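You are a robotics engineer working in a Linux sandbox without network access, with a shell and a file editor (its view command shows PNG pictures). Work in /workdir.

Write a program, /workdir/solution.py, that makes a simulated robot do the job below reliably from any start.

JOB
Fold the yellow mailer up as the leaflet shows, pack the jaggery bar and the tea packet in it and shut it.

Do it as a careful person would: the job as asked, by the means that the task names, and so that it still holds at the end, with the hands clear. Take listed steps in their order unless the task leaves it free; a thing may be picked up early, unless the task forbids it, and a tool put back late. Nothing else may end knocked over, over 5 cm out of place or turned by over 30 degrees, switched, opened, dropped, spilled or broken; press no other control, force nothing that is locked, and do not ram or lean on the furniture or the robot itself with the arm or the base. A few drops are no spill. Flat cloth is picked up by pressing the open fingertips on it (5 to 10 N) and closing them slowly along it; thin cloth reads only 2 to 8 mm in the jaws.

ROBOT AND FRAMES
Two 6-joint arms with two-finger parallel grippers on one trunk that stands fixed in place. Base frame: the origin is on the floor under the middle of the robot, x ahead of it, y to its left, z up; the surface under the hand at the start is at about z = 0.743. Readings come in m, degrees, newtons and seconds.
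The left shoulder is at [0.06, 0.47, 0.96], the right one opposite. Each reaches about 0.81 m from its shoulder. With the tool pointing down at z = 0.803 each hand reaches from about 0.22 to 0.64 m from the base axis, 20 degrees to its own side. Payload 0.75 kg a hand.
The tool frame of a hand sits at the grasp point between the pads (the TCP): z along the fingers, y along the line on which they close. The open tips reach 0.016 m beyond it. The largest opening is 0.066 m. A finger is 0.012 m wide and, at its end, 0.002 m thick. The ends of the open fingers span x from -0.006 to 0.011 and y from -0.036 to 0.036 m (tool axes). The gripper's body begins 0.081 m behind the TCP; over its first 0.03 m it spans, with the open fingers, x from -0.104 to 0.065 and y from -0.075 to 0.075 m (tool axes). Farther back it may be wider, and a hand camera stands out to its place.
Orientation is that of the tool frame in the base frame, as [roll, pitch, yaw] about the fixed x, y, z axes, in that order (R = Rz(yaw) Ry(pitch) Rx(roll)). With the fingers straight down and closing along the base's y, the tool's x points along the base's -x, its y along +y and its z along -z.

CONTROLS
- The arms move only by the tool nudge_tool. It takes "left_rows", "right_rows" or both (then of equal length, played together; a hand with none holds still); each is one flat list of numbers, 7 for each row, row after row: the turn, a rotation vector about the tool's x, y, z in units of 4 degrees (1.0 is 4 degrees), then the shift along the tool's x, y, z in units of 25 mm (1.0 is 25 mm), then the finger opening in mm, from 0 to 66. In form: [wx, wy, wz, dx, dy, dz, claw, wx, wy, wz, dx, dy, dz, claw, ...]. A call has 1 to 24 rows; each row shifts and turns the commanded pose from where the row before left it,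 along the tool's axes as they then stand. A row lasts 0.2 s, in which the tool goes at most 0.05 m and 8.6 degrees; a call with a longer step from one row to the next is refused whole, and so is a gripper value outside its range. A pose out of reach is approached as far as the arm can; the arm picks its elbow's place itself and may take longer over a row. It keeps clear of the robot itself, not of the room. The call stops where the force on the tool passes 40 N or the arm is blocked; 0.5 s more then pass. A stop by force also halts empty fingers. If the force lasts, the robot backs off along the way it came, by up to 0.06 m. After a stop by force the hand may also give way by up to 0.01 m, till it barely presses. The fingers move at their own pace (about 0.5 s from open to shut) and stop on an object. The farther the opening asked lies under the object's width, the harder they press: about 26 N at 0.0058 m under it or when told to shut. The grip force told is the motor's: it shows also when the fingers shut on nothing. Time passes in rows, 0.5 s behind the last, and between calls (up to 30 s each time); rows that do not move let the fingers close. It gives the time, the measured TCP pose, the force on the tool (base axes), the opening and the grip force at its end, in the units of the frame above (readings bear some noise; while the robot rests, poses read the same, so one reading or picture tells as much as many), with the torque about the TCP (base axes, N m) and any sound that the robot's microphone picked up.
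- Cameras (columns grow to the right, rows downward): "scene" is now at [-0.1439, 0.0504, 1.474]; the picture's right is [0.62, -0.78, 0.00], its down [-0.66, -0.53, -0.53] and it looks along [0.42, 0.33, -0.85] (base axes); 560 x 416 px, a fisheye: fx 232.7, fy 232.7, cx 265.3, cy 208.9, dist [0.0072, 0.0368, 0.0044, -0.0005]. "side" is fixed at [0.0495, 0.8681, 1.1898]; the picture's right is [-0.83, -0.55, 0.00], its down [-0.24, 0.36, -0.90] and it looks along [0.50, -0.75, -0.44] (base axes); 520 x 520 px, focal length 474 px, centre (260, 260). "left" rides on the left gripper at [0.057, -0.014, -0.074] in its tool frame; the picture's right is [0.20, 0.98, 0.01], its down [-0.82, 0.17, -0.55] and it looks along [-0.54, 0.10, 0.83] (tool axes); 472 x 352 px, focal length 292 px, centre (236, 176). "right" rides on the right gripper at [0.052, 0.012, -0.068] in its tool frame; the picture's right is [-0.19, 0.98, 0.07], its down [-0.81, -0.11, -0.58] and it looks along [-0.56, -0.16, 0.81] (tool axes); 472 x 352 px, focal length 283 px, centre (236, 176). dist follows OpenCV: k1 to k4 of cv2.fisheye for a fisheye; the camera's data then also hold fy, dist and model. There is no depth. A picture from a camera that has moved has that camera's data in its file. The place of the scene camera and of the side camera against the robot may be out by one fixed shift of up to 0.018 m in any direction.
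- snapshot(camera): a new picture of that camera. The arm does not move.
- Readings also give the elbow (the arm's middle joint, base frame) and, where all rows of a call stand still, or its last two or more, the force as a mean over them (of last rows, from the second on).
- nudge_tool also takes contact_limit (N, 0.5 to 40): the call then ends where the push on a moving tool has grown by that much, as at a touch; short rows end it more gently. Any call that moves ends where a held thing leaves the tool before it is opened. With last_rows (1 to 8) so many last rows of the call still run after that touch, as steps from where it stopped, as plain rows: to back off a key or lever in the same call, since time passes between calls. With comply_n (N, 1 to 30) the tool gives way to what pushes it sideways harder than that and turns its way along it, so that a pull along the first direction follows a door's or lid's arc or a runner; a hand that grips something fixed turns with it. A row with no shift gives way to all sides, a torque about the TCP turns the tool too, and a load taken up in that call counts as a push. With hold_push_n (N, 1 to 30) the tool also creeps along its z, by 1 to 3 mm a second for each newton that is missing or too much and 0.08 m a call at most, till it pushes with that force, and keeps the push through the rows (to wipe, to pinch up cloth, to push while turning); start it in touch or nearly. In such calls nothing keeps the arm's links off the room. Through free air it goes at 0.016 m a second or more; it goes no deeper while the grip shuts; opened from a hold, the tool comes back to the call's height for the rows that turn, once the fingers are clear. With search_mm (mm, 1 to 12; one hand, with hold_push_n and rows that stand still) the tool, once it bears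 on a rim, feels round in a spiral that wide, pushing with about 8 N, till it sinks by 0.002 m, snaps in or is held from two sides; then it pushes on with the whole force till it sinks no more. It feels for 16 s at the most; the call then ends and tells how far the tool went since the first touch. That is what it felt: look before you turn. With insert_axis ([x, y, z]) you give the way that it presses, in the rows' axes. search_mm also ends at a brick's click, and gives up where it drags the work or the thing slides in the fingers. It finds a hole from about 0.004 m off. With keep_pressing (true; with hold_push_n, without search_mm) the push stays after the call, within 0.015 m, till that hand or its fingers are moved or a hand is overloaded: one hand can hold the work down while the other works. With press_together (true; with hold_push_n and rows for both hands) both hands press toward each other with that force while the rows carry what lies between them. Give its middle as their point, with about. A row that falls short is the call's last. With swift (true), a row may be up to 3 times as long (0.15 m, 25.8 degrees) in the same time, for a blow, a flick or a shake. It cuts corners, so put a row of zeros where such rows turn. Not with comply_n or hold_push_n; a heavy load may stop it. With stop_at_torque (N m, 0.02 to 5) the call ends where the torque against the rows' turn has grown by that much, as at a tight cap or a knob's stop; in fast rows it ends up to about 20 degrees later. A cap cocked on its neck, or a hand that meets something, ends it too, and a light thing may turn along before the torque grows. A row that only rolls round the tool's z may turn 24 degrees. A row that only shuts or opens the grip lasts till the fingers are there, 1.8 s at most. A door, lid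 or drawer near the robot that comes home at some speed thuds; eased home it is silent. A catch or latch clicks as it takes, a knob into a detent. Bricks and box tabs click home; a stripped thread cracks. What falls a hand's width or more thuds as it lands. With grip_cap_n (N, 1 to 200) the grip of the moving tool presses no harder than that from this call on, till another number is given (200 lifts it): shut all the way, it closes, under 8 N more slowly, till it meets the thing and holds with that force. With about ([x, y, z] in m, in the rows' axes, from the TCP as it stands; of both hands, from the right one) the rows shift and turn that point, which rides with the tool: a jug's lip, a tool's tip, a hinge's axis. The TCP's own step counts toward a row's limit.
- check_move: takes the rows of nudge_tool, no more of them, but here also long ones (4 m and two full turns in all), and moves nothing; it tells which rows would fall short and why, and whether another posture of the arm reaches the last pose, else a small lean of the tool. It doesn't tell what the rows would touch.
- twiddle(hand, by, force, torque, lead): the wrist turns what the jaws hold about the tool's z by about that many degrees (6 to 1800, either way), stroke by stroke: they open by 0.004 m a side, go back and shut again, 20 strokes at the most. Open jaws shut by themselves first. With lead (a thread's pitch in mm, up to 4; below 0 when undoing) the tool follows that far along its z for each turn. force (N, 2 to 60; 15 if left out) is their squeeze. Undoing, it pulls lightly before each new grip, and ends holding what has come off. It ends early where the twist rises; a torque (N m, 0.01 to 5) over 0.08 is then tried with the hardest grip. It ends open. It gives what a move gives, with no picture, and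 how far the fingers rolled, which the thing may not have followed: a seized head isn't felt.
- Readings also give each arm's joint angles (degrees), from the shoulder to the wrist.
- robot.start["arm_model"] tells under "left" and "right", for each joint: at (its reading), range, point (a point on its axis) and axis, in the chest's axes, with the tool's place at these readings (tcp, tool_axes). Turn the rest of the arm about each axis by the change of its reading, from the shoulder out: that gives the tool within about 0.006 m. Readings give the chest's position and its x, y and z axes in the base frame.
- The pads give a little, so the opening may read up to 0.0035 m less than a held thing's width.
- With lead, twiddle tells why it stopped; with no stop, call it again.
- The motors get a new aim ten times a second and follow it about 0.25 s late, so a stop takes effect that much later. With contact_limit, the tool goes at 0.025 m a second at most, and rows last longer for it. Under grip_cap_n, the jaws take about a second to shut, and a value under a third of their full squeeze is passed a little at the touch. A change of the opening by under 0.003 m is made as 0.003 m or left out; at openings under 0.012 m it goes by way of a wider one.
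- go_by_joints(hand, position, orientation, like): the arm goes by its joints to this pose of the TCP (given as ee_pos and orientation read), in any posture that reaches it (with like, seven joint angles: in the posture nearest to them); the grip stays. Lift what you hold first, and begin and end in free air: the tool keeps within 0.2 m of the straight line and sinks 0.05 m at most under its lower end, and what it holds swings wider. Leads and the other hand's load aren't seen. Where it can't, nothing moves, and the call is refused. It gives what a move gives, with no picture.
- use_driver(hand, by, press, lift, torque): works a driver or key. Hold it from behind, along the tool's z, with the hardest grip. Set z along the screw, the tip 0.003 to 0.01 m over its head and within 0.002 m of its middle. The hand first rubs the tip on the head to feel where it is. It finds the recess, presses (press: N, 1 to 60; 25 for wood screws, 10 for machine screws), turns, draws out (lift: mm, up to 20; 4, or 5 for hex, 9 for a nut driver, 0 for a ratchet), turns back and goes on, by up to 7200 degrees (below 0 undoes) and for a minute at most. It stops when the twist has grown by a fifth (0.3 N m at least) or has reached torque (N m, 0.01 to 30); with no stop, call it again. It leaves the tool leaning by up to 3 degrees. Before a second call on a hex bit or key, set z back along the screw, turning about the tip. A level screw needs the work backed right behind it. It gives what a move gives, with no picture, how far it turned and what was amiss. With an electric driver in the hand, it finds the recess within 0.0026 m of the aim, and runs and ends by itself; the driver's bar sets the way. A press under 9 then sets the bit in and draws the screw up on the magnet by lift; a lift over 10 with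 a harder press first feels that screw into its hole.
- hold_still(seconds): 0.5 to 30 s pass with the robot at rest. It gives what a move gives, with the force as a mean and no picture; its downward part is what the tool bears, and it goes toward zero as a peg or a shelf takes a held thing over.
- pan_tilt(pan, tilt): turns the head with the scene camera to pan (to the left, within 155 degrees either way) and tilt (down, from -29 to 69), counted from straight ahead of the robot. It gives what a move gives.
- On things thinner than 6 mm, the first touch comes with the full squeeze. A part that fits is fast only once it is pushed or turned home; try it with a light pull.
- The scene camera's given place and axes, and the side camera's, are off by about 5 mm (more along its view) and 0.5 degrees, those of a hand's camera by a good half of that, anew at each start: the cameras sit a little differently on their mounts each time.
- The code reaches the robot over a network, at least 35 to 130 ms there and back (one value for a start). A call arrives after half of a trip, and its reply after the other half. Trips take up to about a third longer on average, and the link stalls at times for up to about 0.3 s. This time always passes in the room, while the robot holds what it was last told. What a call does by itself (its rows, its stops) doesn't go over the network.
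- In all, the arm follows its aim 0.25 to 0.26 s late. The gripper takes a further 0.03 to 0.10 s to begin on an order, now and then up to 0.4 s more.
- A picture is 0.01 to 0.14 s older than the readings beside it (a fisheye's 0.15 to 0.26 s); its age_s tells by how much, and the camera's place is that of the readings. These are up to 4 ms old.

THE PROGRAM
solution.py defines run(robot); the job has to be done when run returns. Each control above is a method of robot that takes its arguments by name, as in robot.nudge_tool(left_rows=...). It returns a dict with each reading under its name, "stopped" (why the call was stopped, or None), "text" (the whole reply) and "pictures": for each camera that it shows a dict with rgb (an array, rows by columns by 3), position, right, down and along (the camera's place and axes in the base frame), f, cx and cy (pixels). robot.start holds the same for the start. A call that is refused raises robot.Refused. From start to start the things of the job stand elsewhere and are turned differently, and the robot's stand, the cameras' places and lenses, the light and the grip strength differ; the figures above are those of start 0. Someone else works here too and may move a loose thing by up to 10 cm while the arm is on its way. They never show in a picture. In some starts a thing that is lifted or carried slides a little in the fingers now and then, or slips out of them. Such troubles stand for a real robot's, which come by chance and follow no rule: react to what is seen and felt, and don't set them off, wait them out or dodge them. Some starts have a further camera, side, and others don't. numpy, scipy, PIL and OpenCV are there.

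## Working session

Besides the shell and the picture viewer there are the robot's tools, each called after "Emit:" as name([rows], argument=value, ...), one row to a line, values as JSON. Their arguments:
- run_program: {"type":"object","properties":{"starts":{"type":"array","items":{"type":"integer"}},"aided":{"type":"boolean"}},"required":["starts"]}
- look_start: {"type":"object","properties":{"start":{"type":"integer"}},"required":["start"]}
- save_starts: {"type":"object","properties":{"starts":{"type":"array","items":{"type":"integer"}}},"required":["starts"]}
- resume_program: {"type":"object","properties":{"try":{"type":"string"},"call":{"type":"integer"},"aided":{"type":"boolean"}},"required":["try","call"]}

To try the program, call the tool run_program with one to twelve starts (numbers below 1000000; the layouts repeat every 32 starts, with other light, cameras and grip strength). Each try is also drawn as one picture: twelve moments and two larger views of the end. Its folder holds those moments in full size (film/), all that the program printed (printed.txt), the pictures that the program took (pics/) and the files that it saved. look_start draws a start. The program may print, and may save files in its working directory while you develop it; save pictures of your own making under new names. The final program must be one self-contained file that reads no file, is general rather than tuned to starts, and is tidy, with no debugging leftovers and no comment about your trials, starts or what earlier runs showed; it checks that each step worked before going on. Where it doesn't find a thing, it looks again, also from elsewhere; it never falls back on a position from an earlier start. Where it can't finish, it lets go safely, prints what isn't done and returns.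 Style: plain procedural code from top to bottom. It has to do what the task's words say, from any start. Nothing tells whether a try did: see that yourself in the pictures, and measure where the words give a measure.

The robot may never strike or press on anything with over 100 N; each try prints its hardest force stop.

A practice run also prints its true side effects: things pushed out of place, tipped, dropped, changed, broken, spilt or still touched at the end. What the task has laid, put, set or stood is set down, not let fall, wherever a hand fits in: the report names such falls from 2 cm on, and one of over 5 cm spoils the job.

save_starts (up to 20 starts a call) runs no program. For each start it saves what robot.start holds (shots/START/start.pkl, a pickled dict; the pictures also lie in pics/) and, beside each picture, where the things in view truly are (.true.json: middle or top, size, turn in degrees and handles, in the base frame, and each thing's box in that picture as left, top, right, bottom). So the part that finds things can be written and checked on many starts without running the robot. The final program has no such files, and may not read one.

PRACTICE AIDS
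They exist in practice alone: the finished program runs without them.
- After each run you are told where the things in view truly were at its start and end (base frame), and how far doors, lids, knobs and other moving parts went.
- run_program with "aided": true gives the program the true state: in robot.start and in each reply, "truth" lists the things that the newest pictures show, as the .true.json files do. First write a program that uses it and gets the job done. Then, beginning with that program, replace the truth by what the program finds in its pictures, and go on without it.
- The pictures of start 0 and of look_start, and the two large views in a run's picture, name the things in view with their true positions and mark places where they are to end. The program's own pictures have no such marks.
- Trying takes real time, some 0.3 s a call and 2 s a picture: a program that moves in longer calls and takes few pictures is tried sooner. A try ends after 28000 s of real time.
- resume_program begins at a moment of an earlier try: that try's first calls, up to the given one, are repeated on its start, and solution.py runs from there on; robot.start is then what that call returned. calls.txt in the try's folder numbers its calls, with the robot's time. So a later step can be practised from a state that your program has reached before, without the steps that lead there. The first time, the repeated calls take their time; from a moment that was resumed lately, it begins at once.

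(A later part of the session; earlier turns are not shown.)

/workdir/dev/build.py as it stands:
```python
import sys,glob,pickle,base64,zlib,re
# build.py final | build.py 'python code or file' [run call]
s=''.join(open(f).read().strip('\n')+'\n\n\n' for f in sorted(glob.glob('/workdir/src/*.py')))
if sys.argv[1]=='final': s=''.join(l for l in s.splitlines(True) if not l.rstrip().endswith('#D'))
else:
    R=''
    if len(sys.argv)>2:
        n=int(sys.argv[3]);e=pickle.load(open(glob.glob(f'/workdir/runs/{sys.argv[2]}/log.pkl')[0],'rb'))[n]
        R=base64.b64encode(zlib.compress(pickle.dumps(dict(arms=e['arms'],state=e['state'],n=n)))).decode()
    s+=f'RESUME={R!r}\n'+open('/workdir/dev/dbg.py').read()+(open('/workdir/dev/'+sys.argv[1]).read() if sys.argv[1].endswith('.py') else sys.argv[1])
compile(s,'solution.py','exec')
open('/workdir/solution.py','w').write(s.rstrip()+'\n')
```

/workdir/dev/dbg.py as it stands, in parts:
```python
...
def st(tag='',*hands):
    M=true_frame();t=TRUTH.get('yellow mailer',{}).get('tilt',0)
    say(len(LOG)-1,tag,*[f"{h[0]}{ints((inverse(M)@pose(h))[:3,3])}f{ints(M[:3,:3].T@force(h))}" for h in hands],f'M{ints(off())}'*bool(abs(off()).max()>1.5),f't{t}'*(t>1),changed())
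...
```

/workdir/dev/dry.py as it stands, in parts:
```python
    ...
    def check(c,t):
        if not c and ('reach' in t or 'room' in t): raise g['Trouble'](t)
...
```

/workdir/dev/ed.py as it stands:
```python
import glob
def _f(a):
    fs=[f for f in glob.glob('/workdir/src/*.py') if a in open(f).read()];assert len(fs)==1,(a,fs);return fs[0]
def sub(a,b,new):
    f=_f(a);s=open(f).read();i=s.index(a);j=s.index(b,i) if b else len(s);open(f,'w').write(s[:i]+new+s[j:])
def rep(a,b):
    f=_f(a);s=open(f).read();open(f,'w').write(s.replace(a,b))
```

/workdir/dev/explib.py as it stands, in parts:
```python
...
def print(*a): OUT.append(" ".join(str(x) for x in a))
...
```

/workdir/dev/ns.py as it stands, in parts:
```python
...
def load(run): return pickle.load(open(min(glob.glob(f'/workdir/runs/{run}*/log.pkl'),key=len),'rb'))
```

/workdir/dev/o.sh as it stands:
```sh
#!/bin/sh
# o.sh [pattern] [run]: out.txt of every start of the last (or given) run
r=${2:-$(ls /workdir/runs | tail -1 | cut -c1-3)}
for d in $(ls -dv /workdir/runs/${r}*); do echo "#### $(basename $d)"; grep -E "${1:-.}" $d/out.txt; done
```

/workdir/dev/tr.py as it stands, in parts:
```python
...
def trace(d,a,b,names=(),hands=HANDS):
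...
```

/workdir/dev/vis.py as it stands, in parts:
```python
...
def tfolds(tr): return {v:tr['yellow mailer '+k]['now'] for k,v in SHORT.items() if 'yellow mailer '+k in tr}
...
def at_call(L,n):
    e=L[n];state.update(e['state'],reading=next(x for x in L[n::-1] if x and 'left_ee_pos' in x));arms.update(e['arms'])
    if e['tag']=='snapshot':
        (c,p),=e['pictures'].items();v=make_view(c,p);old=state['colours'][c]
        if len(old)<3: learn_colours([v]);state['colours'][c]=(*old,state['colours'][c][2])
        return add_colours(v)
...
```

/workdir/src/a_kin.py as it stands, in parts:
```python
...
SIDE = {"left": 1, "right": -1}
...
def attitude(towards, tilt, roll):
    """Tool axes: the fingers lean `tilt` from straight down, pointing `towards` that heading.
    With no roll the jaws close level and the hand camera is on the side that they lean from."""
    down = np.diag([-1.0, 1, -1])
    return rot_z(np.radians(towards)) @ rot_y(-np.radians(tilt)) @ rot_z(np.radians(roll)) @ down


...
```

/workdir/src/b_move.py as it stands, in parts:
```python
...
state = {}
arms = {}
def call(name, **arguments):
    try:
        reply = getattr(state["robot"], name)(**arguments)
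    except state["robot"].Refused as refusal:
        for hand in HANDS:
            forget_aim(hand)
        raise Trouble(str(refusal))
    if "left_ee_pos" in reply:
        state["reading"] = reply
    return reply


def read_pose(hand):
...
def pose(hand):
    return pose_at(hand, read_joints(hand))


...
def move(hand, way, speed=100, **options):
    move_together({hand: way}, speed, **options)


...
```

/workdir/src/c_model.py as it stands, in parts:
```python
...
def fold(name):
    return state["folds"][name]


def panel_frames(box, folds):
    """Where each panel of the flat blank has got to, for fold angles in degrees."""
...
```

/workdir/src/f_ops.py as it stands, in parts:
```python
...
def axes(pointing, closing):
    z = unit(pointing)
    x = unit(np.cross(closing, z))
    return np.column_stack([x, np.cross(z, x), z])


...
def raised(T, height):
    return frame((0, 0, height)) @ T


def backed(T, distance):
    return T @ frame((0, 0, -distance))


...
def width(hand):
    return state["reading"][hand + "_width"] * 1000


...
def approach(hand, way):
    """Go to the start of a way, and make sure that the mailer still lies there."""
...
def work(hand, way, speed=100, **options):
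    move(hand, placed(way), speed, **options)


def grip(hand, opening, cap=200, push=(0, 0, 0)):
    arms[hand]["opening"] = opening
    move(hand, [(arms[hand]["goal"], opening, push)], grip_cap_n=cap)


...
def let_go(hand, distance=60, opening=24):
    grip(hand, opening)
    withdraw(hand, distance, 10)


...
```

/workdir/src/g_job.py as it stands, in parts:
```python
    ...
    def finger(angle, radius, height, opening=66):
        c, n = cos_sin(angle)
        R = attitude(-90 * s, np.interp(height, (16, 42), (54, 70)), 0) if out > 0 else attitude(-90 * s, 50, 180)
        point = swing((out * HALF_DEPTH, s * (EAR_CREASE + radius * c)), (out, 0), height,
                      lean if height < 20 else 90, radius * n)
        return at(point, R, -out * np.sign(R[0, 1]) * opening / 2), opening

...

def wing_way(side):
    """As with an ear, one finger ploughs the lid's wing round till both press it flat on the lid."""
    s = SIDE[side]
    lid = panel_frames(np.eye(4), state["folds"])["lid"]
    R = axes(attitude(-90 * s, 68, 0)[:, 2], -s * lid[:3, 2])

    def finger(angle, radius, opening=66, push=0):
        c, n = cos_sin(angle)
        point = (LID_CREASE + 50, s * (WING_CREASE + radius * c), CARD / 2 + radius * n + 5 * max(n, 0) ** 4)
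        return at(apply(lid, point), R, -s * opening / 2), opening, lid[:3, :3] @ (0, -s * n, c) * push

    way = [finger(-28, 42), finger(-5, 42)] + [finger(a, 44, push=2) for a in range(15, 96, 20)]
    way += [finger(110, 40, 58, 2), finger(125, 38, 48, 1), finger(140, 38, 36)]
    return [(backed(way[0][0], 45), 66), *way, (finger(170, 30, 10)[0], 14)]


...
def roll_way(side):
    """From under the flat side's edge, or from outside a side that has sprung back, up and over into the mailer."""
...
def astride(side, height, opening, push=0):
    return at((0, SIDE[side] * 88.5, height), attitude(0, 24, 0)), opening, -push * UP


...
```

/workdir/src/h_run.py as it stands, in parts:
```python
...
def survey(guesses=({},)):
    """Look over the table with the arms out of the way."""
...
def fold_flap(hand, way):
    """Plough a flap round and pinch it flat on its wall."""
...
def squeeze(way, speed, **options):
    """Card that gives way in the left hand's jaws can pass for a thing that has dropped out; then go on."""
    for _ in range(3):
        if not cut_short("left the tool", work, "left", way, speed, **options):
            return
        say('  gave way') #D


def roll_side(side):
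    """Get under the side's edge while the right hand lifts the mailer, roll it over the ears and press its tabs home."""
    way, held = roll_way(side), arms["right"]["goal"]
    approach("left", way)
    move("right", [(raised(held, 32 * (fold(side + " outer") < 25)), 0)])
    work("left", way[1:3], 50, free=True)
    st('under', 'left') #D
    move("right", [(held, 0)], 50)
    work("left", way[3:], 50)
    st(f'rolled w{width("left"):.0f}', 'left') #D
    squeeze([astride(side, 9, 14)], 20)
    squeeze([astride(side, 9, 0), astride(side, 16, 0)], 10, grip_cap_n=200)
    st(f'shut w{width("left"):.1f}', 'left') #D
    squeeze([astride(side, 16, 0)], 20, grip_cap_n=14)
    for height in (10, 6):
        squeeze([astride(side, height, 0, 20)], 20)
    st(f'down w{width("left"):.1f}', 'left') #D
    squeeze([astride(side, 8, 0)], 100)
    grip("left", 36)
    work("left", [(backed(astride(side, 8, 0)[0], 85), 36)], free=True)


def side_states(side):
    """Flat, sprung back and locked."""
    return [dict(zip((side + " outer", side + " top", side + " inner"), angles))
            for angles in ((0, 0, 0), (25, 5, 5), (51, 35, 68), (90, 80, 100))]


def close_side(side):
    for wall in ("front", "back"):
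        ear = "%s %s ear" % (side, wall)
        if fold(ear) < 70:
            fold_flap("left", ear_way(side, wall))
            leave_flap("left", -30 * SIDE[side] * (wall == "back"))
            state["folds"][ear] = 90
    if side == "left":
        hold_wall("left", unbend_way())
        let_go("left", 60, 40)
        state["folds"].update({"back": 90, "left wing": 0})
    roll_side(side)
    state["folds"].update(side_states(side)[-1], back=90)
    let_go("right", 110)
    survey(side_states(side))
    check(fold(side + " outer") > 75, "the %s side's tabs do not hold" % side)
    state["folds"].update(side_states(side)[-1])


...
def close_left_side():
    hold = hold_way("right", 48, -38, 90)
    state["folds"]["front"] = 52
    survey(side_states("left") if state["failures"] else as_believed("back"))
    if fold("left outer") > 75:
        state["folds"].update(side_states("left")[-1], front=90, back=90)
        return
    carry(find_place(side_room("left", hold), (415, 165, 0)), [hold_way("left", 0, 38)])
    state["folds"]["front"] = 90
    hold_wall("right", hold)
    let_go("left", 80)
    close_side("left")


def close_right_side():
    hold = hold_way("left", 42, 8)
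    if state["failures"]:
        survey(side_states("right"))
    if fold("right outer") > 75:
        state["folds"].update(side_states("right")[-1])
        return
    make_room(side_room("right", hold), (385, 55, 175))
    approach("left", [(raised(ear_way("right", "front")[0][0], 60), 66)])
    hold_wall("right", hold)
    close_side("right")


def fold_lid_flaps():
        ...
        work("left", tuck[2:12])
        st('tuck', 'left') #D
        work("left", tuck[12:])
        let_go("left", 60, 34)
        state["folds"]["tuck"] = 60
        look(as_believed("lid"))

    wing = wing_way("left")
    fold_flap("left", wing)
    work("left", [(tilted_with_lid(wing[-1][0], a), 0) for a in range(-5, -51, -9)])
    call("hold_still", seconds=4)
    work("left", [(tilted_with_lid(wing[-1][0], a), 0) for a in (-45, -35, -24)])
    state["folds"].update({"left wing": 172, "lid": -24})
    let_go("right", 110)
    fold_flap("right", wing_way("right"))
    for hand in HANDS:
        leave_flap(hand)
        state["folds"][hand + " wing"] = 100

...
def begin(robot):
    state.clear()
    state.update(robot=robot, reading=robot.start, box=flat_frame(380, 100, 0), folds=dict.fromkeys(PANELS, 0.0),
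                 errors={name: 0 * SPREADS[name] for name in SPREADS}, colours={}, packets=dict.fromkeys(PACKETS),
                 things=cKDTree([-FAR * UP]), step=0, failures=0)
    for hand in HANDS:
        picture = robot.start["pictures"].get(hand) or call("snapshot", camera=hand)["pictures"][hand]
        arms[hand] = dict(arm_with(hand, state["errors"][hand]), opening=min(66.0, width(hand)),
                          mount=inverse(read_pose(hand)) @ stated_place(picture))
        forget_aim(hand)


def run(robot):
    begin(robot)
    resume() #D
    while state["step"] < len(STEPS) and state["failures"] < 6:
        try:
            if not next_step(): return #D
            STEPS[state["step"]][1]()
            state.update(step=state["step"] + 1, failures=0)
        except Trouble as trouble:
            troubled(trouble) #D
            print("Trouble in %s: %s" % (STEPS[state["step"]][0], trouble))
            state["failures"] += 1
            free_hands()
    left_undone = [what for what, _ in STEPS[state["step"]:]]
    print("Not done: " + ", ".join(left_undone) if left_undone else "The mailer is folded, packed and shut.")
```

Emit:
resume_program(try="064_start158", call=353, aided=true)

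```text
start 158: the program ran to its end; ended at 708 s after 22 calls; force stops 0; side effects: tea mailer lid is still touched; tea mailer right dust is still touched; tea mailer left dust is still touched; picture: runs/066_start158/film.png
truly, at the start (base frame, m): yellow mailer middle [0.314, 0.167, 0.743], turned -109.0 degrees; jaggery bar middle [0.4, -0.121, 0.756], turned 24.0 degrees; yellow mailer inside top [0.318, 0.166, 0.745], turned -109.0 degrees; tea packet middle [0.431, -0.224, 0.756], turned 4.0 degrees; yellow mailer back wall middle [0.401, 0.138, 0.743], turned to -0.0 degrees (shut 90.0, open 0.0); yellow mailer right outer wall middle [0.274, 0.048, 0.743], turned to -0.0 degrees (shut 90.0, open 0.0); yellow mailer front wall middle [0.228, 0.197, 0.743], turned to 0.0 degrees (shut 90.0, open 0.0); yellow mailer right back ear middle [0.362, 0.028, 0.743], turned to 0.0 degrees (shut 90.0, open 0.0); yellow mailer right wall top middle [0.262, 0.014, 0.743], turned to 0.0 degrees (shut 90.0, open 0.0); yellow mailer right front ear middle [0.192, 0.086, 0.743], turned to -0.0 degrees (shut 90.0, open 0.0); yellow mailer left outer wall middle [0.355, 0.287, 0.743], turned to -0.0 degrees (shut 90.0, open 0.0); yellow mailer left back ear middle [0.437, 0.249, 0.743], turned to 0.0 degrees (shut 90.0, open 0.0); yellow mailer lid middle [0.486, 0.109, 0.743], turned to -0.0 degrees (shut 90.0, open 0.0); yellow mailer right inner wall middle [0.251, -0.019, 0.743], turned to 0.0 degrees (shut 90.0, open 0.0); yellow mailer left front ear middle [0.266, 0.307, 0.743], turned to -0.0 degrees (shut 90.0, open 0.0); yellow mailer right lid wing middle [0.453, 0.008, 0.743], turned to 0.0 degrees (shut 90.0, open 0.0)
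truly, at the end (base frame, m): yellow mailer middle [0.376, 0.143, 0.745], turned -95.0 degrees; jaggery bar middle [0.4, -0.121, 0.756], turned 24.0 degrees; yellow mailer inside top [0.38, 0.143, 0.746], turned -95.0 degrees; tea packet middle [0.431, -0.224, 0.756], turned 4.0 degrees; yellow mailer right lid wing middle [0.441, 0.073, 0.868], turned to 141.3 degrees (shut 90.0, open 0.0); yellow mailer left lid wing middle [0.463, 0.192, 0.864], turned to 172.0 degrees (shut 90.0, open 0.0); yellow mailer lid middle [0.46, 0.134, 0.861], turned to -22.7 degrees (shut 90.0, open 0.0); yellow mailer right wall top middle [0.369, 0.053, 0.81], turned to 80.5 degrees (shut 90.0, open 0.0); yellow mailer tuck flap middle [0.466, 0.133, 0.936], turned to 62.8 degrees (shut 90.0, open 0.0); yellow mailer left wall top middle [0.385, 0.232, 0.811], turned to 79.8 degrees (shut 90.0, open 0.0); yellow mailer back wall middle [0.436, 0.137, 0.777], turned to 89.1 degrees (shut 90.0, open 0.0); yellow mailer left inner wall middle [0.384, 0.229, 0.78], turned to 99.4 degrees (shut 90.0, open 0.0); yellow mailer right outer wall middle [0.368, 0.05, 0.777], turned to 89.6 degrees (shut 90.0, open 0.0); yellow mailer front wall middle [0.318, 0.148, 0.778], turned to 90.6 degrees (shut 90.0, open 0.0); parcel tray middle [0.423, -0.187, 0.748], turned 20.0 degrees; mailer leaflet middle [0.846, 0.192, 0.874], turned -87.0 degrees
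truly, parts that move: yellow mailer back wall turns from 90 (shut) to 0 (open) degrees: -0 at the start, -0 to 89.8 on the way, 89.1 at the end; yellow mailer right outer wall turns from 90 (shut) to 0 (open) degrees: -0 at the start, -0 to 89.6 on the way, 89.6 at the end; yellow mailer front wall turns from 90 (shut) to 0 (open) degrees: 0 at the start, 0 to 90.6 on the way, 90.6 at the end; yellow mailer right back ear turns from 90 (shut) to 0 (open) degrees: 0 at the start, 0 to 0 on the way, 0 at the end; yellow mailer right wall top turns from 90 (shut) to 0 (open) degrees: 0 at the start, 0 to 80.5 on the way, 80.5 at the end; yellow mailer right front ear turns from 90 (shut) to 0 (open) degrees: -0 at the start, -0 to 89.5 on the way, 89.5 at the end; yellow mailer left outer wall turns from 90 (shut) to 0 (open) degrees: -0 at the start, -0 to -0 on the way, -0 at the end; yellow mailer left back ear turns from 90 (shut) to 0 (open) degrees: 0 at the start, 0 to 0 on the way, 0 at the end
```

```bash
cd /workdir && dev/o.sh . 066 | tail -20
```

```text
#### 066_start158
357 deep w8.1 l[56 40 113]f[-5 2 2] M[2 -2 -2] F=91 B=90 tuck=63 Lt=80 Li=99 Ro=90 Rt=80 Ri=99 Rfe=90 Lw=172
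359 back w8.1 l[93 40 101]f[-5 2 4] M[1 -2 -1] B=88 lid=-45
365 look 0.8 lid=-23
366 in l[76 39 111]f[5 0 -2] r[126 -126 96]f[-4 -4 2]
367 2 [114 -127 102] w7.8 l[76 40 111]f[4 0 -4] r[115 -126 96]f[4 2 -3] M[0 -2 0] Rw=9
368 3 [101 -128 108] w8.1 l[76 42 111]f[3 0 -2] r[108 -121 103]f[7 5 -4] M[-3 -1 -3] Rw=17
369 4 [87 -122 114] w8.4 l[76 43 112]f[4 -1 -1] r[98 -114 109]f[6 6 -6] M[-4 -1 -4] t2 Rw=28
370 5 [76 -111 119] w8.4 l[77 42 112]f[3 1 -2] r[89 -107 113]f[6 2 -5] M[-5 0 -4] t2 Rw=48
371 6 [68 -97 122] w8.1 l[76 41 111]f[4 1 -2] r[73 -95 118]f[-2 -6 0] M[-3 1 -3] Rw=78
372 7 [66 -82 123] w7.8 l[76 40 111]f[4 1 -2] r[70 -82 125]f[-4 -6 1] Rw=98
373 8 [69 -71 122] w7.8 l[76 40 111]f[4 0 -3] r[71 -69 123]f[-3 -7 2] Rw=113
374 9 [72 -63 120] w7.8 l[76 40 112]f[6 1 -3] r[73 -61 121]f[-5 -6 2] M[0 -2 0] Rw=129
375 10 [74 -54 119] w7.6 l[76 39 112]f[4 1 -3] r[73 -54 119]f[-4 -7 1] M[0 -3 1] Rw=141
end 5 t 707
```

```bash
cd /workdir/dev && python3 - <<'EOF'
from ed import *
rep('''def wing_way(side):
    """As with an ear, one finger ploughs the lid's wing round till both press it flat on the lid."""
    s = SIDE[side]
    lid = panel_frames(np.eye(4), state["folds"])["lid"]
    R = axes(attitude(-90 * s, 68, 0)[:, 2], -s * lid[:3, 2])
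''','''def wing_way(side):
    """As with an ear, one finger ploughs the lid's wing round till both press it flat on the lid.
    The left jaws reach in far, since they go on to hold the mailer against turning."""
    s, depth = SIDE[side], {"left": 47, "right": 30}[side]
    lid = panel_frames(np.eye(4), state["folds"])["lid"]
    R = axes(lid[:3, :3] @ (-0.37, -0.93 * s, 0), -s * lid[:3, 2])
''')
rep('(finger(170, 30, 10)[0], 14)]','(finger(170, depth, 10)[0], 14)]')
rep('''    fold_flap("left", wing)
''','''    fold_flap("left", wing)
    grip("left", 0)
''')
EOF
cd ..; dev/o.sh '####|rolled|gave way| shut w|down w|heard|look.*outer' 064 | grep -v 'flap shut' | cut -c1-150
```

```text
#### 064_start146
345 rolled w36 l[0 87 13]f[-1 -3 6] M[1 -2 -1] F=90 Lo=89 Lt=92 Li=71
347 shut w8.4 l[0 90 13]f[3 -3 -6] Lt=70 Li=110
350 down w8.6 l[0 91 11]f[-8 3 27] Lt=78 Li=102
358 look 0.8 left outer:89 left top:87 left inner:105 F=83
400 rolled w36 l[0 -84 13]f[-2 3 3] M[3 1 0] F=90 Ro=89 Rt=98 Ri=63 Rfe=90
402 shut w8.1 l[0 -90 13]f[-3 3 -4] M[3 2 0] Rt=71 Ri=109
404 heard: click, click
405 down w9.0 l[-2 -90 7]f[8 -7 25] M[1 3 0] Rt=81 Ri=99
414 look 0.8 right outer:88 right top:80 right inner:100
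#### 064_start147
249 rolled w36 l[-3 83 13]f[1 -3 3] M[4 -1 0] F=90 B=86 Lo=89 Lt=98 Li=64 Lfe=90
gave way
252 shut w8.0 l[-3 90 11]f[2 -3 -7] M[4 1 1] Lt=69 Li=111
255 down w8.5 l[-2 90 7]f[-6 2 26] M[3 1 1] Lt=80 Li=100
256 heard: click, click
263 look 0.8 left outer:88 left top:81 left inner:100 B=88
307 rolled w36 l[-2 -83 13]f[-1 3 4] Ro=89 Rt=98 Ri=63 Rfe=90 Rbe=90
309 shut w8.3 l[-2 -89 12]f[-6 5 -5] M[2 0 0] Rt=70 Ri=110
311 heard: click, click
312 down w8.5 l[-3 -90 10]f[9 -9 30] M[3 0 0] Rt=80 Ri=100
321 look 0.9 right outer:90 right top:80 right inner:100
#### 064_start148
310 rolled w36 l[0 84 14]f[0 -4 3] M[2 0 0] F=90 B=87 Lo=89 Lt=98 Li=63 Lfe=90
gave way
313 shut w8.4 l[1 90 12]f[5 1 -6] Lt=69 Li=111
316 heard: click, click
316 down w8.7 l[1 90 8]f[1 0 22] M[1 2 1] Lt=80 Li=100
324 look 0.9 left outer:89 left top:86 left inner:104
368 rolled w36 l[4 -91 12]f[-1 2 2] M[-2 4 1] Ro=4 Rt=21 Rfe=77 Rbe=92
370 shut w2.3 l[5 -93 10]f[1 -1 -4] M[-1 3 1] Rfe=88 Rbe=88
373 down w2.7 l[4 -92 6]f[7 -4 23] M[-2 3 0] Rbe=89
382 look 0.8 right outer:5 right top:9 right inner:8
384 look 0.8 right outer:4 right top:11 right inner:10
402 rolled w36 l[2 -85 15]f[1 1 4] Ro=89 Rt=98 Ri=63 Rfe=90
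404 shut w8.4 l[2 -91 15]f[0 0 -4] M[2 0 0] Rt=70 Ri=110
406 heard: click, click
407 down w8.7 l[0 -91 6]f[4 -6 24] M[-2 2 0] Rt=80 Ri=100
416 look 0.8 right outer:89 right top:80 right inner:100
#### 064_start149
240 rolled w36 l[0 83 12]f[1 -4 3] M[3 0 0] F=90 Lo=89 Lt=98 Li=64 Lfe=90
gave way
243 shut w8.4 l[0 90 12]f[4 -2 -5] Lt=69 Li=111
246 down w8.7 l[2 90 7]f[-3 1 22] Lt=78 Li=102
254 look 0.9 left outer:88 left top:87 left inner:105 F=83
296 rolled w36 l[2 -83 11]f[-2 3 1] F=90 Ro=89 Rt=95 Ri=66 Rfe=90 Rbe=90
298 shut w8.6 l[2 -90 10]f[-6 3 -2] Rt=69 Ri=111
301 down w8.7 l[1 -90 7]f[10 -7 31] Rt=76 Ri=104
310 look 0.8 right outer:87 right top:80 right inner:100
#### 064_start150
203 look 0.8 M[3 1 -1] left outer:5 left top:-2 left inner:-4
248 rolled w36 l[-5 85 12]f[1 -2 3] M[5 -1 -1] F=90 Lo=89 Lt=92 Li=71 Lfe=90 Lbe=89
250 shut w8.3 l[-5 90 13]f[4 -1 -7] M[5 1 -1] Lt=70 Li=110
253 heard: click, click
253 down w8.7 l[-4 90 6]f[1 1 20] M[4 1 0] Lt=80 Li=100
261 look 0.9 left outer:88 left top:86 left inner:104
305 rolled w36 l[5 -84 14]f[1 2 5] M[-3 1 0] Ro=89 Rt=98 Ri=63 Rfe=90 Rbe=90
307 shut w8.4 l[5 -90 14]f[-4 2 -4] Rt=71 Ri=109
309 heard: click, click
310 down w8.9 l[3 -90 6]f[7 -5 24] M[-5 2 0] Rt=80 Ri=100
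319 look 0.8 right outer:89 right top:80 right inner:100
#### 064_start151
238 rolled w36 l[-3 85 15]f[0 -5 5] M[6 -2 0] F=90 Lo=89 Lt=98 Li=64 Lfe=90 Lbe=89 Rbe=-21
240 shut w8.5 l[-3 90 14]f[5 -3 -7] M[5 0 0] Lt=70 Li=110
242 heard: click, click
243 down w8.8 l[-3 90 8]f[0 -3 20] M[4 0 0] Lt=80 Li=100
251 look 0.9 left outer:89 left top:86 left inner:105
293 rolled w36 l[5 -84 16]f[1 2 4] M[-3 1 0] Ro=89 Rt=98 Ri=63 Rfe=90 Rbe=90
295 shut w8.5 l[5 -90 15]f[-2 3 -4] Rt=70 Ri=110
297 heard: click, click
298 down w8.5 l[3 -90 7]f[5 -7 24] M[-4 1 0] Rt=80 Ri=100
307 look 0.9 right outer:88 right top:80 right inner:100
#### 064_start153
244 rolled w36 l[-2 85 14]f[1 -5 4] M[3 -2 -1] F=90 Lo=89 Lt=95 Li=67 Lfe=90
gave way
gave way
248 shut w8.2 l[-4 90 12]f[4 -2 -8] M[3 0 -1] Lt=70 Li=110
251 heard: click, click
251 down w8.6 l[-4 90 7]f[-9 4 27] M[2 0 0] Lt=80 Li=100
259 look 0.9 left outer:88 left top:87 left inner:105
301 rolled w36 l[1 -84 15]f[2 2 3] Ro=89 Rt=98 Ri=63 Rfe=90 Rbe=90
303 shut w8.2 l[0 -89 15]f[-5 4 -4] Rt=70 Ri=110
305 heard: click, click
306 down w8.6 l[0 -89 7]f[3 -3 26] Rt=81 Ri=99
315 look 0.8 right outer:88 right top:80 right inner:100
#### 064_start154
227 rolled w36 l[-5 86 15]f[1 -4 6] M[5 -2 -1] F=90 Lo=89 Lt=96 Li=66 Lfe=90 Rbe=-22
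gave way
230 shut w8.1 l[-5 90 10]f[4 -4 -8] M[4 0 -1] Lt=69 Li=111
233 down w8.7 l[-5 90 7]f[-6 1 25] M[2 1 1] Lt=72 Li=108
241 look 0.8 left outer:51 left top:36 left inner:65 F=51 B=85 Lo=51 Lt=45 Li=62 Lfe=87
243 look 0.8 left outer:50 left top:36 left inner:61
273 rolled w36 l[2 86 11]f[1 -2 2] Lo=89 Lt=70 Li=94 Lfe=90
gave way
276 shut w8.4 l[2 90 11]f[5 -2 -8] Lt=69 Li=111
279 down w8.4 l[2 90 9]f[-6 2 25] M[-2 1 1] Lt=76 Li=104
288 look 0.9 left outer:88 left top:87 left inner:105 F=83 Li=101
332 rolled w36 l[2 -84 13]f[-3 6 4] M[1 2 0] F=90 Ro=89 Rt=98 Ri=63 Rfe=90
334 shut w8.1 l[2 -90 13]f[0 0 -6] Rt=70 Ri=110
336 heard: click, click
337 down w8.7 l[1 -90 6]f[5 -4 23] Rt=81 Ri=100
346 look 0.8 right outer:89 right top:80 right inner:100
#### 064_start155
241 rolled w36 l[-2 84 14]f[2 -4 5] M[6 -2 0] F=90 Lo=89 Lt=98 Li=64 Lfe=90 Rbe=-22
gave way
244 shut w8.2 l[-5 89 11]f[0 0 -8] M[5 1 0] Lt=70 Li=110 Lbe=90
247 down w8.5 l[-4 90 7]f[-12 3 29] M[5 -1 1] Lt=74 Li=106
255 look 0.8 left outer:89 left top:87 left inner:105 F=83 Li=104
300 rolled w36 l[1 -84 14]f[-1 2 3] M[-2 0 1] F=90 Ro=89 Rt=98 Ri=63 Rfe=90
302 shut w8.5 l[1 -90 14]f[-5 2 -4] M[-2 -1 1] Rt=70 Ri=110
304 heard: click, click
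305 down w8.6 l[1 -90 7]f[1 -3 24] M[-3 0 0] Rt=80 Ri=100
314 look 0.9 right outer:89 right top:80 right inner:100
#### 064_start157
266 rolled w36 l[1 84 13]f[-3 -3 7] F=89 Lo=89 Lt=93 Li=70 Rbe=-21
gave way
269 shut w8.1 l[0 89 10]f[5 -4 -10] B=86 Lt=69 Li=111 Lfe=90
272 down w8.7 l[0 89 8]f[-8 2 28] M[-2 1 1] Lt=72 Li=108
280 look 0.9 left outer:89 left top:87 left inner:105 F=83 Li=106
295 look 0.8 right outer:1 right top:1 right inner:1
328 rolled w36 l[2 -82 15]f[0 2 3] F=89 Ro=89 Rt=98 Ri=62 Rfe=90
330 shut w8.1 l[2 -89 14]f[-5 6 -3] Rt=72 Ri=109
332 heard: click, click
333 down w8.7 l[1 -89 7]f[7 -10 26] Li=104 Rt=82 Ri=98
342 look 0.9 right outer:88 right top:80 right inner:100
#### 064_start158
244 rolled w37 l[-6 85 13]f[-1 -4 6] M[5 -2 -1] F=89 Lo=89 Lt=97 Li=64 Lfe=90
246 shut w8.6 l[-6 90 15]f[1 0 -6] M[5 0 -1] Lt=70 Li=110
249 heard: click, click
249 down w8.9 l[-6 91 8]f[-3 3 22] M[5 -1 -1] Lt=80 Li=100
257 look 0.9 left outer:88 left top:86 left inner:105 B=88
300 rolled w37 l[1 -84 14]f[-1 2 3] Ro=89 Rt=98 Ri=63 Rfe=90 Rbe=90
302 shut w8.4 l[1 -90 15]f[-3 3 -5] Rt=71 Ri=109
304 heard: click, click
305 down w8.9 l[1 -90 8]f[4 -5 26] M[-2 1 0] Rt=81 Ri=100
314 look 0.9 right outer:89 right top:80 right inner:100
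#### 064_start160
264 rolled w36 l[-1 84 14]f[1 -5 5] M[2 -3 -1] F=90 Lo=89 Lt=98 Li=64 Lfe=90 Rbe=-21
266 shut w8.3 l[0 90 16]f[3 -3 -6] Lt=70 Li=110
268 heard: click, click
269 down w8.8 l[0 90 8]f[0 1 20] Lt=80 Li=100
278 look 0.9 left outer:88 left top:81 left inner:100
321 rolled w37 l[4 -84 14]f[-1 2 4] M[0 2 0] Ro=89 Rt=98 Ri=63 Rfe=90 Rbe=90
323 shut w8.3 l[3 -90 15]f[-1 3 -3] M[2 1 0] Rt=71 Ri=109
325 heard: click, click
326 down w8.6 l[3 -90 8]f[5 -3 26] M[-1 2 -1] Rt=80 Ri=100
335 look 0.8 right outer:89 right top:80 right inner:100
```

```bash
cd /workdir/dev && python3 - <<'EOF'
import pickle,glob
for run in ('062','063','064'):
  for f in sorted(glob.glob(f'/workdir/runs/{run}_start*/log.pkl')):
    L=pickle.load(open(f,'rb'))
    T={};clicks=[]
    for i,e in enumerate(L):
        if not e: continue
        for t in e.get('truth',[]): T[t['name']]=t
        for l in e['text'].split('\n'):
            if 'heard' in l: clicks.append((i,e['state']['step'],l.replace('heard: ','').replace('click','c')))
    g=lambda n: T['yellow mailer '+n]['now']
    print(f.split('/')[3],[round(g(n),1) for n in ('left wall top','left inner wall','right wall top','right inner wall','lid','tuck flap','front wall','back wall','left lid wing','right lid wing')],clicks)
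EOF
cat tr.py; grep -h "parts that move" -r ../runs/064_start149/*.txt | head -2; ls ../runs/064_start149
```

```text
062_start0 [34.8, 68.9, 0.1, 0.1, -0.1, 0.1, 90.4, 83.6, 16.4, 0.0] []
062_start1 [80.1, 99.2, 79.8, 99.5, 91.3, 88.3, 89.4, 91.0, 103.2, 99.3] [(245, 3, 'c, c'), (300, 4, 'c, c')]
062_start10 [40.0, 76.8, 0.1, 0.2, -0.1, 0.1, 89.7, 92.2, 12.2, 0.0] []
062_start28 [79.9, 99.3, 80.0, 99.3, 91.2, 88.4, 89.3, 91.1, 103.2, 96.9] [(274, 3, 'c, c'), (360, 4, 'c, c')]
062_start4 [80.0, 99.3, 81.6, 97.7, 91.1, 88.5, 89.2, 91.2, 103.2, 99.7] [(229, 3, 'c, c'), (284, 4, 'c, c')]
062_start6 [80.3, 99.0, 80.1, 99.2, 91.1, 88.5, 89.2, 91.2, 103.2, 100.4] [(296, 3, 'c, c'), (353, 4, 'c, c')]
062_start7 [79.9, 99.3, 80.1, 99.2, 91.2, 88.4, 89.3, 91.1, 102.0, 99.4] [(252, 3, 'c, c'), (306, 4, 'c, c')]
062_start8 [3.8, 37.3, 2.5, 1.0, 1.2, 0.1, 89.7, 85.8, 8.2, 0.0] []
063_start128 [79.7, 99.5, 80.4, 98.9, -17.0, 60.4, 89.0, 88.7, 172.0, 28.4] [(272, 3, 'c, c'), (332, 4, 'c, c')]
063_start136 [79.9, 99.3, 79.9, 99.4, 34.3, 64.9, 89.4, 91.2, 103.2, 99.9] [(242, 3, 'c, c'), (299, 4, 'c, c')]
063_start138 [79.8, 99.4, 80.6, 98.6, 55.3, -6.1, 91.1, 91.1, 89.0, 98.2] [(261, 3, 'c, c'), (314, 4, 'c, c')]
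063_start139 [79.6, 99.6, 80.8, 98.5, 91.1, 88.5, 89.2, 91.2, 103.2, 99.1] [(242, 3, 'c, c'), (297, 4, 'c, c')]
063_start140 [79.8, 99.4, 80.4, 98.9, -19.5, 61.5, 90.3, 89.4, 103.4, 98.9] [(242, 3, 'c, c'), (298, 4, 'c, c')]
063_start141 [79.6, 99.6, 80.3, 99.0, 91.1, 88.5, 89.2, 91.2, 103.2, 98.9] [(263, 3, 'c, c'), (317, 4, 'c, c')]
063_start142 [79.9, 99.3, 80.3, 98.9, 38.7, 27.4, 89.5, 90.8, 97.0, 96.2] [(254, 3, 'c, c'), (309, 4, 'c, c')]
063_start143 [79.2, 100.1, 79.9, 99.4, 91.1, 88.5, 88.0, 91.2, 103.2, 98.1] [(313, 4, 'c, c')]
063_start144 [77.4, 101.8, 80.0, 99.3, 91.1, 88.5, 87.9, 91.2, 103.2, 99.7] [(317, 4, 'c, c')]
063_start145 [79.0, 100.2, 80.0, 99.3, 91.1, 88.4, 87.5, 91.2, 103.2, 98.6] [(304, 4, 'c, c')]
064_start146 [77.9, 101.3, 80.8, 98.5, 91.1, 88.4, 87.4, 91.2, 101.6, 100.1] [(404, 4, 'c, c')]
064_start147 [79.7, 99.6, 79.9, 99.4, 91.3, 88.3, 89.3, 91.1, 92.4, 99.5] [(256, 3, 'c, c'), (311, 4, 'c, c')]
064_start148 [79.6, 99.6, 80.2, 99.1, 91.3, 88.3, 89.3, 91.0, 91.2, 98.8] [(316, 3, 'c, c'), (406, 4, 'c, c')]
064_start149 [79.8, 99.5, 78.5, 100.8, 91.1, 88.3, 83.3, 91.2, 103.2, 97.8] []
064_start150 [79.3, 99.9, 80.2, 99.1, 91.4, 88.2, 89.4, 90.9, 90.4, 99.3] [(253, 3, 'c, c'), (309, 4, 'c, c')]
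064_start151 [80.2, 99.1, 80.0, 99.3, 91.1, 88.5, 89.2, 91.2, 102.6, 98.2] [(242, 3, 'c, c'), (297, 4, 'c, c')]
064_start153 [79.4, 99.8, 80.8, 98.5, 91.2, 88.4, 89.2, 91.1, 103.3, 99.1] [(251, 3, 'c, c'), (305, 4, 'c, c')]
064_start154 [77.7, 101.5, 80.5, 98.8, 91.4, 88.2, 87.6, 90.9, 100.1, 98.4] [(336, 4, 'c, c')]
064_start155 [76.4, 102.8, 80.1, 99.2, 91.2, 88.4, 88.0, 91.1, 103.3, 99.5] [(304, 4, 'c, c')]
064_start157 [74.9, 104.2, 82.0, 97.3, 91.1, 88.5, 87.8, 91.2, 103.3, 99.6] [(332, 4, 'c, c')]
064_start158 [79.9, 99.4, 80.6, 98.7, -21.5, 62.8, 90.4, 89.8, 172.0, 26.3] [(249, 3, 'c, c'), (304, 4, 'c, c')]
064_start160 [79.7, 99.5, 80.3, 98.9, 91.1, 88.5, 89.2, 91.2, 102.2, 98.6] [(268, 3, 'c, c'), (325, 4, 'c, c')]
# tr.py run_start first last [folds]: poses (believed box frame), forces and true box offset per call
from vis import *
import pickle,sys
def trace(d,a,b,names=(),hands=HANDS):
    L=pickle.load(open('/workdir/runs/'+d.replace('_','_start')+'/log.pkl','rb'));print('#',d)
    for i in range(a,b+1):
        e=L[i]
        if e['tag']=='snapshot': continue
        at_call(L,i);B=inverse(state['box']);t={x['name']:x for x in e.get('truth',[])};I=lambda v:' '.join(str(int(round(x))) for x in v)
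        o=''
        if 'yellow mailer' in t: D=B@state['gauge']@tframe(t);m=t['yellow mailer'];o=f"M[{I([*D[:2,3],heading_of(D)])}] z{m['centre'][2]*1000:.0f} t{m.get('tilt',0)}"
        print(i,*[f"{h[0]}[{I((B@pose(h))[:3,3])}] g[{I((B@arms[h]['goal'])[:3,3])}] f[{I(B[:3,:3]@force(h))}] w{width(h):.1f}" for h in hands],o,*[f'{v:.0f}' for k,v in tfolds(t).items() if k in names],'click'*('click' in e['text']))
if __name__=='__main__': trace(sys.argv[1],int(sys.argv[2]),int(sys.argv[3]),sys.argv[4:])
calls.txt
film
film.png
log.pkl
out.txt
pics
printed.txt
solution.py
```

```bash
cd /workdir/dev && python3 - <<'EOF'
import pickle
L=pickle.load(open('/workdir/runs/064_start147/log.pkl','rb'))
e=L[256];print([k for k in e if k not in('arms','state')]);print(e.get('heard'));print(e['text'][:120],'...',e['text'][-200:])
print(L[251]['stopped'])
from tr import *
trace('064_157',266,274,('left top',),('left',))
trace('064_160',264,271,('left top',),('left',))
trace('064_146',345,352,('left top',),('left',))
EOF
cd ..
```

```text
['tag', 'stopped', 'text', 'time', 'left_ee_pos', 'left_orientation', 'left_ft_force', 'left_torque', 'left_width', 'left_finger_force', 'left_joint angles', 'left_elbow', 'right_ee_pos', 'right_orientation', 'right_ft_force', 'right_torque', 'right_width', 'right_finger_force', 'right_joint angles', 'right_elbow', "left joints allow a turn about the tool's z of", 'chest position', 'chest axes', 'head pan, tilt', 'heard', 'truth', 'pictures']
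click, click
time: 487.0
left_ee_pos: [0.4063, 0.2712, 0.7515]
left_orientation: [176.5, 22.3, 178.9]
left_ft_force: [0.9, -1.4, -2.4 ... low a turn about the tool's z of: [260.0, -90.0]
chest position: [-0.0001, 0.0002, 0.96]
chest axes: [[1.0, 0.0, 0.0], [0.0, 1.0, 0.0], [0.0, 0.0, 1.0]]
head pan, tilt: [5.1, 55.1]
heard: click, click
None
# 064_157
266 l[-1 84 13] g[3 83 12] f[-3 -3 7] w36.2 M[-1 0 0] z734 t0 93 
267 l[3 88 13] g[3 88 10] f[0 0 0] w13.9 M[1 -1 0] z734 t0 69 
268 l[1 88 9] g[3 88 10] f[-4 2 4] w13.9 M[1 -1 0] z734 t0 69 
269 l[-1 90 10] g[3 89 17] f[5 -4 -10] w8.1 M[-1 1 0] z735 t1 69 
270 l[-1 90 12] g[3 88 17] f[-1 1 -6] w8.4 M[-1 2 0] z736 t1 69 
271 l[-3 90 8] g[3 88 11] f[0 -2 18] w8.7 M[-2 1 1] z734 t0 71 
272 l[-3 90 8] g[3 88 7] f[-8 2 28] w8.7 M[-2 1 1] z734 t0 72 
273 l[-3 90 8] g[3 89 9] f[-3 -2 0] w8.7 M[-2 1 1] z734 t0 73 
274 l[3 92 8] g[3 89 9] f[-5 4 7] w35.4 M[1 -1 0] z734 t0 73 
# 064_160
264 l[2 81 14] g[3 83 12] f[1 -5 5] w36.4 M[2 -3 -1] z745 t0 98 
265 l[2 82 13] g[3 89 10] f[-5 -4 12] w19.2 M[2 -3 0] z744 t0 77 
266 l[2 89 16] g[3 89 17] f[3 -3 -6] w8.3 M[1 -1 0] z747 t1 70 
267 l[2 89 16] g[3 89 17] f[4 -2 -8] w8.6 M[1 0 0] z747 t1 70 
268 l[-1 89 10] g[3 89 11] f[1 -1 17] w8.8 M[0 -1 1] z745 t0 80 click
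269 l[-1 89 8] g[3 89 7] f[0 1 20] w8.8 M[0 -1 1] z745 t0 80 
270 l[0 90 10] g[3 89 9] f[3 -2 -4] w8.6 M[-1 0 0] z746 t1 80 
271 l[0 90 9] g[3 89 9] f[-3 3 3] w35.6 M[0 -1 0] z745 t0 80 
# 064_146
345 l[2 85 13] g[3 83 12] f[-1 -3 6] w36.3 M[1 -2 -1] z732 t0 92 
346 l[3 87 13] g[3 89 10] f[2 -4 1] w13.2 M[1 -2 -1] z732 t0 70 
347 l[0 90 13] g[3 89 17] f[3 -3 -6] w8.4 M[0 0 0] z733 t0 70 
348 l[0 91 14] g[3 89 17] f[0 1 -6] w8.4 M[0 0 0] z733 t0 70 
349 l[0 90 12] g[3 89 11] f[-7 4 26] w8.4 M[0 0 0] z732 t0 71 
350 l[1 90 11] g[3 89 7] f[-8 4 27] w8.6 M[0 -1 0] z732 t0 78 
351 l[3 89 12] g[3 89 9] f[-1 2 -1] w8.4 M[1 -1 -1] z733 t0 79 
352 l[3 90 8] g[3 89 9] f[-1 1 2] w36.3 M[2 -1 -1] z732 t0 79 
```

```bash
cd /workdir/dev && python3 - <<'EOF'
import pickle,re,glob
import numpy as np
from vis import *
for f in sorted(glob.glob('/workdir/runs/06[34]_start*/out.txt')):
    L=pickle.load(open(f.replace('out.txt','log.pkl'),'rb'))
    for l in open(f):
        if ' down w' in l:
            n=int(l.split()[0]);o=[]
            for i in range(n-3,n+2):
                e=L[i];at_call(L,i);t={x['name']:x for x in e.get('truth',[])};tf=tfolds(t);side='left' if e['state']['step']==3 else 'right'
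                o.append(f"z{pose('left')[2,3]:.0f} g{e['left_finger_force']:.0f} f{e['left_ft_force'][2]:.0f} {tf.get(side+' top',0):.0f}"+'*'*('heard' in e))
            print(f.split('/')[3][9:],side[0],' | '.join(o))
EOF
```

```text
128 l z12 g22 f-8 69 | z13 g15 f-8 69 | z7 g13 f13 79 | z6 g14 f26 80* | z6 g13 f-6 80
128 r z14 g24 f-5 70 | z14 g15 f-4 70 | z6 g13 f23 81* | z6 g13 f26 81 | z9 g13 f-5 81
136 l z15 g33 f-7 70 | z16 g14 f-5 70 | z10 g15 f17 80* | z7 g12 f21 80 | z7 g12 f-2 80
136 r z13 g21 f-4 70 | z14 g20 f-4 70 | z10 g23 f26 80 | z7 g22 f27 80* | z9 g20 f-5 80
138 l z14 g13 f-8 70 | z14 g14 f-5 70 | z8 g16 f18 79 | z7 g14 f28 80 | z7 g15 f-5 80*
138 r z14 g26 f-3 71 | z14 g14 f-3 71 | z7 g15 f21 81* | z7 g14 f25 81 | z9 g14 f-6 81
139 l z13 g16 f-7 69 | z14 g16 f-6 69 | z10 g17 f21 79 | z7 g17 f21 80* | z6 g16 f-4 80
139 r z15 g26 f-4 71 | z15 g14 f-4 71 | z6 g12 f22 81* | z6 g12 f22 81 | z7 g12 f1 81
140 l z13 g21 f-6 71 | z13 g13 f-6 71 | z8 g14 f17 80* | z6 g12 f23 80 | z6 g11 f-1 80
140 r z16 g22 f-3 70 | z16 g13 f-3 70 | z7 g12 f19 80* | z7 g11 f23 81 | z9 g11 f-6 81
141 l z12 g33 f-9 74 | z13 g14 f-7 74 | z9 g15 f20 77 | z7 g15 f24 80* | z7 g15 f-5 80
141 r z14 g32 f-5 71 | z14 g14 f-4 72 | z10 g13 f22 80* | z6 g13 f24 80 | z8 g13 f0 80
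142 l z14 g13 f-7 70 | z14 g14 f-5 70 | z12 g14 f20 80* | z8 g15 f21 80 | z8 g13 f-2 80
142 r z14 g25 f-4 71 | z15 g16 f-2 71 | z8 g15 f20 80* | z8 g14 f26 80 | z9 g14 f1 80
143 l z13 g22 f-8 69 | z13 g22 f-6 69 | z10 g22 f24 72 | z9 g22 f24 78 | z9 g23 f-2 78
143 r z14 g17 f-3 70 | z14 g17 f-4 70 | z7 g19 f24 80* | z7 g18 f28 80 | z10 g17 f0 80
144 l z12 g24 f-8 69 | z13 g24 f-6 69 | z10 g24 f19 70 | z10 g24 f30 74 | z10 g24 f-1 74
144 r z10 g16 f-4 70 | z10 g16 f-3 70 | z7 g17 f31 80* | z6 g16 f32 80 | z7 g16 f-4 80
145 l z11 g30 f-8 69 | z13 g16 f-6 69 | z7 g14 f15 76 | z6 g15 f25 78 | z7 g15 f-4 78
145 r z15 g30 f-3 70 | z14 g16 f-2 70 | z6 g14 f22 80* | z6 g14 f25 80 | z8 g14 f-5 80
146 l z13 g19 f-6 70 | z14 g20 f-6 70 | z12 g19 f26 71 | z11 g20 f27 78 | z12 g19 f-1 79
146 r z13 g33 f-4 71 | z13 g14 f-5 71 | z10 g17 f24 81* | z7 g16 f25 81 | z8 g15 f-6 81
147 l z11 g32 f-7 69 | z12 g14 f-7 69 | z7 g15 f22 78 | z7 g14 f26 80 | z7 g15 f-2 80*
147 r z12 g23 f-5 70 | z13 g23 f-4 70 | z11 g23 f27 80* | z10 g24 f30 80 | z9 g23 f-4 80
148 l z12 g17 f-6 69 | z12 g18 f-6 69 | z11 g18 f22 77 | z8 g19 f22 80* | z7 g18 f-2 80
148 r z10 g33 f-4 21 | z11 g14 f-5 21 | z6 g14 f23 21 | z6 g15 f23 21 | z8 g15 f-4 21
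148 r z15 g14 f-4 70 | z15 g14 f-3 70 | z6 g15 f21 80* | z6 g15 f24 80 | z9 g14 f0 80
149 l z12 g18 f-5 69 | z13 g19 f-3 70 | z10 g20 f20 73 | z7 g20 f22 78 | z8 g20 f-3 78
149 r z10 g14 f-2 69 | z10 g15 f-2 69 | z7 g15 f25 76 | z7 g15 f31 76 | z8 g14 f-0 77
150 l z13 g27 f-7 70 | z13 g14 f-6 70 | z10 g15 f20 76 | z6 g12 f20 80* | z7 g12 f0 80
150 r z14 g18 f-4 71 | z14 g18 f-4 71 | z11 g19 f25 80* | z6 g13 f24 80 | z7 g13 f-4 80
151 l z14 g14 f-7 70 | z14 g14 f-6 70 | z11 g14 f18 80* | z8 g14 f20 80 | z7 g14 f-4 80
151 r z15 g16 f-4 70 | z15 g16 f-4 70 | z8 g18 f21 80* | z7 g16 f24 80 | z8 g16 f-4 80
153 l z12 g33 f-8 70 | z12 g14 f-7 70 | z8 g15 f21 78 | z7 g15 f27 80* | z7 g14 f-2 80
153 r z15 g26 f-4 70 | z15 g14 f-4 70 | z7 g12 f20 81* | z7 g13 f26 81 | z7 g13 f-0 81
154 l z10 g33 f-8 69 | z10 g14 f-6 69 | z7 g14 f17 70 | z7 g15 f25 72 | z7 g14 f-4 72
154 l z11 g20 f-8 69 | z11 g19 f-7 69 | z10 g20 f20 70 | z9 g20 f25 76 | z9 g20 f-3 78
154 r z13 g27 f-6 70 | z13 g14 f-4 70 | z6 g12 f18 81* | z6 g11 f23 81 | z10 g12 f-7 81
155 l z11 g33 f-8 70 | z12 g14 f-6 70 | z7 g15 f21 73 | z7 g14 f29 74 | z7 g15 f-3 75
155 r z14 g16 f-4 70 | z15 g16 f-4 70 | z9 g17 f23 80* | z7 g17 f24 80 | z8 g16 f0 80
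157 l z10 g32 f-10 69 | z12 g14 f-6 69 | z8 g14 f18 71 | z8 g14 f28 72 | z8 g14 f0 73
157 r z14 g33 f-3 72 | z16 g15 f-4 72 | z8 g12 f20 82* | z7 g13 f26 82 | z8 g13 f0 82
158 l z15 g11 f-6 70 | z16 g16 f-6 70 | z9 g14 f15 80 | z8 g14 f22 80* | z8 g14 f-7 80
158 r z15 g18 f-5 71 | z15 g13 f-4 71 | z8 g12 f22 81* | z8 g12 f26 81 | z10 g12 f-3 81
160 l z16 g23 f-6 70 | z16 g14 f-8 70 | z10 g15 f17 80* | z8 g12 f20 80 | z10 g12 f-4 80
160 r z15 g22 f-3 71 | z15 g14 f-4 71 | z8 g13 f20 80* | z8 g13 f26 80 | z9 g13 f-3 80
```

```bash
cd /workdir/dev && python3 - <<'EOF'
from ed import *
rep('''        state["reading"] = reply
    return reply''','''        state["reading"] = reply
    if "click" in reply.get("heard", ""):
        state["clicked"] = True
    return reply''')
sub('def roll_side(side):','def side_states(side):','''def roll_side(side):
    """Get under the side's edge while the right hand lifts the mailer, and roll it over the ears."""
    way, held = roll_way(side), arms["right"]["goal"]
    approach("left", way)
    move("right", [(raised(held, 32 * (fold(side + " outer") < 25)), 0)])
    work("left", way[1:3], 50, free=True)
    st('under', 'left') #D
    move("right", [(held, 0)], 50)
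    work("left", way[3:], 50)
    st(f'rolled w{width("left"):.0f}', 'left') #D


def press_tabs_home(side):
    """A low pinch brings the tabs over their slots; then the jaws stroke down the wall till the tabs click."""
    squeeze([astride(side, 9, 14)], 20)
    squeeze([astride(side, 9, 0), astride(side, 16, 0)], 10, grip_cap_n=200)
    st(f'shut w{width("left"):.1f}', 'left') #D
    check(width("left") > 5, "the side did not come up")
    for start in (16, 22, 22, 24):
        if start > 16:
            grip("left", 14)
            work("left", [astride(side, start, 14)], 30)
        squeeze([astride(side, start, 0)], 20, grip_cap_n=14)
        for height in (10, 6):
            squeeze([astride(side, height, 0, 20)], 20)
        st(f'down w{width("left"):.1f} g{state["reading"]["left_finger_force"]:.0f}', 'left') #D
        squeeze([astride(side, 8, 0)], 100)
        if state["clicked"]:
            break
    grip("left", 36)
    work("left", [(backed(astride(side, 8, 0)[0], 85), 36)], free=True)


''')
rep('''    roll_side(side)
    state["folds"].update(side_states(side)[-1], back=90)
    let_go("right", 110)
    survey(side_states(side))
    check(fold(side + " outer") > 75, "the %s side's tabs do not hold" % side)
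''','''    roll_side(side)
    press_tabs_home(side)
    state["folds"].update(side_states(side)[-1], back=90)
    let_go("right", 110)
    survey(side_states(side))
    check(is_locked(side), "the %s side's tabs do not hold" % side)
''')
rep('''def close_side(side):''','''def is_locked(side):
    """The side stands and its tabs were heard, or else it has been pressed home over and over."""
    return fold(side + " outer") > 75 and (state["clicked"] or state["failures"] > 2)


def close_side(side):''')
rep('''    if fold("left outer") > 75:
        state["folds"].update(side_states("left")''','''    if is_locked("left"):
        state["folds"].update(side_states("left")''')
rep('''    if fold("right outer") > 75:
''','''    if is_locked("right"):
''')
rep('step=0, failures=0)','step=0, failures=0, clicked=False)')
rep('state["step"] + 1, failures=0)','state["step"] + 1, failures=0, clicked=False)')
EOF
cat > e1.py <<'EOF'

def first():
    side='left';state['clicked']=False
    squeeze([astride(side, 8, 0)], 100)
    for start in (22, 22, 24):
        grip("left", 14)
        st(f'open w{width("left"):.1f}', 'left')
        work("left", [astride(side, start, 14)], 30)
        st(f'up w{width("left"):.1f}', 'left')
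        squeeze([astride(side, start, 0)], 20, grip_cap_n=14)
        st(f'shut w{width("left"):.1f} g{state["reading"]["left_finger_force"]:.0f}', 'left')
        for height in (10, 6):
            squeeze([astride(side, height, 0, 20)], 20)
            st(f'down w{width("left"):.1f} g{state["reading"]["left_finger_force"]:.0f}', 'left') #D
        squeeze([astride(side, 8, 0)], 100)
        if state["clicked"]:
            break
    raise SystemExit
EOF
cd ..; python3 dev/build.py e1.py 064_start154 233
```

```text
(no output)
```

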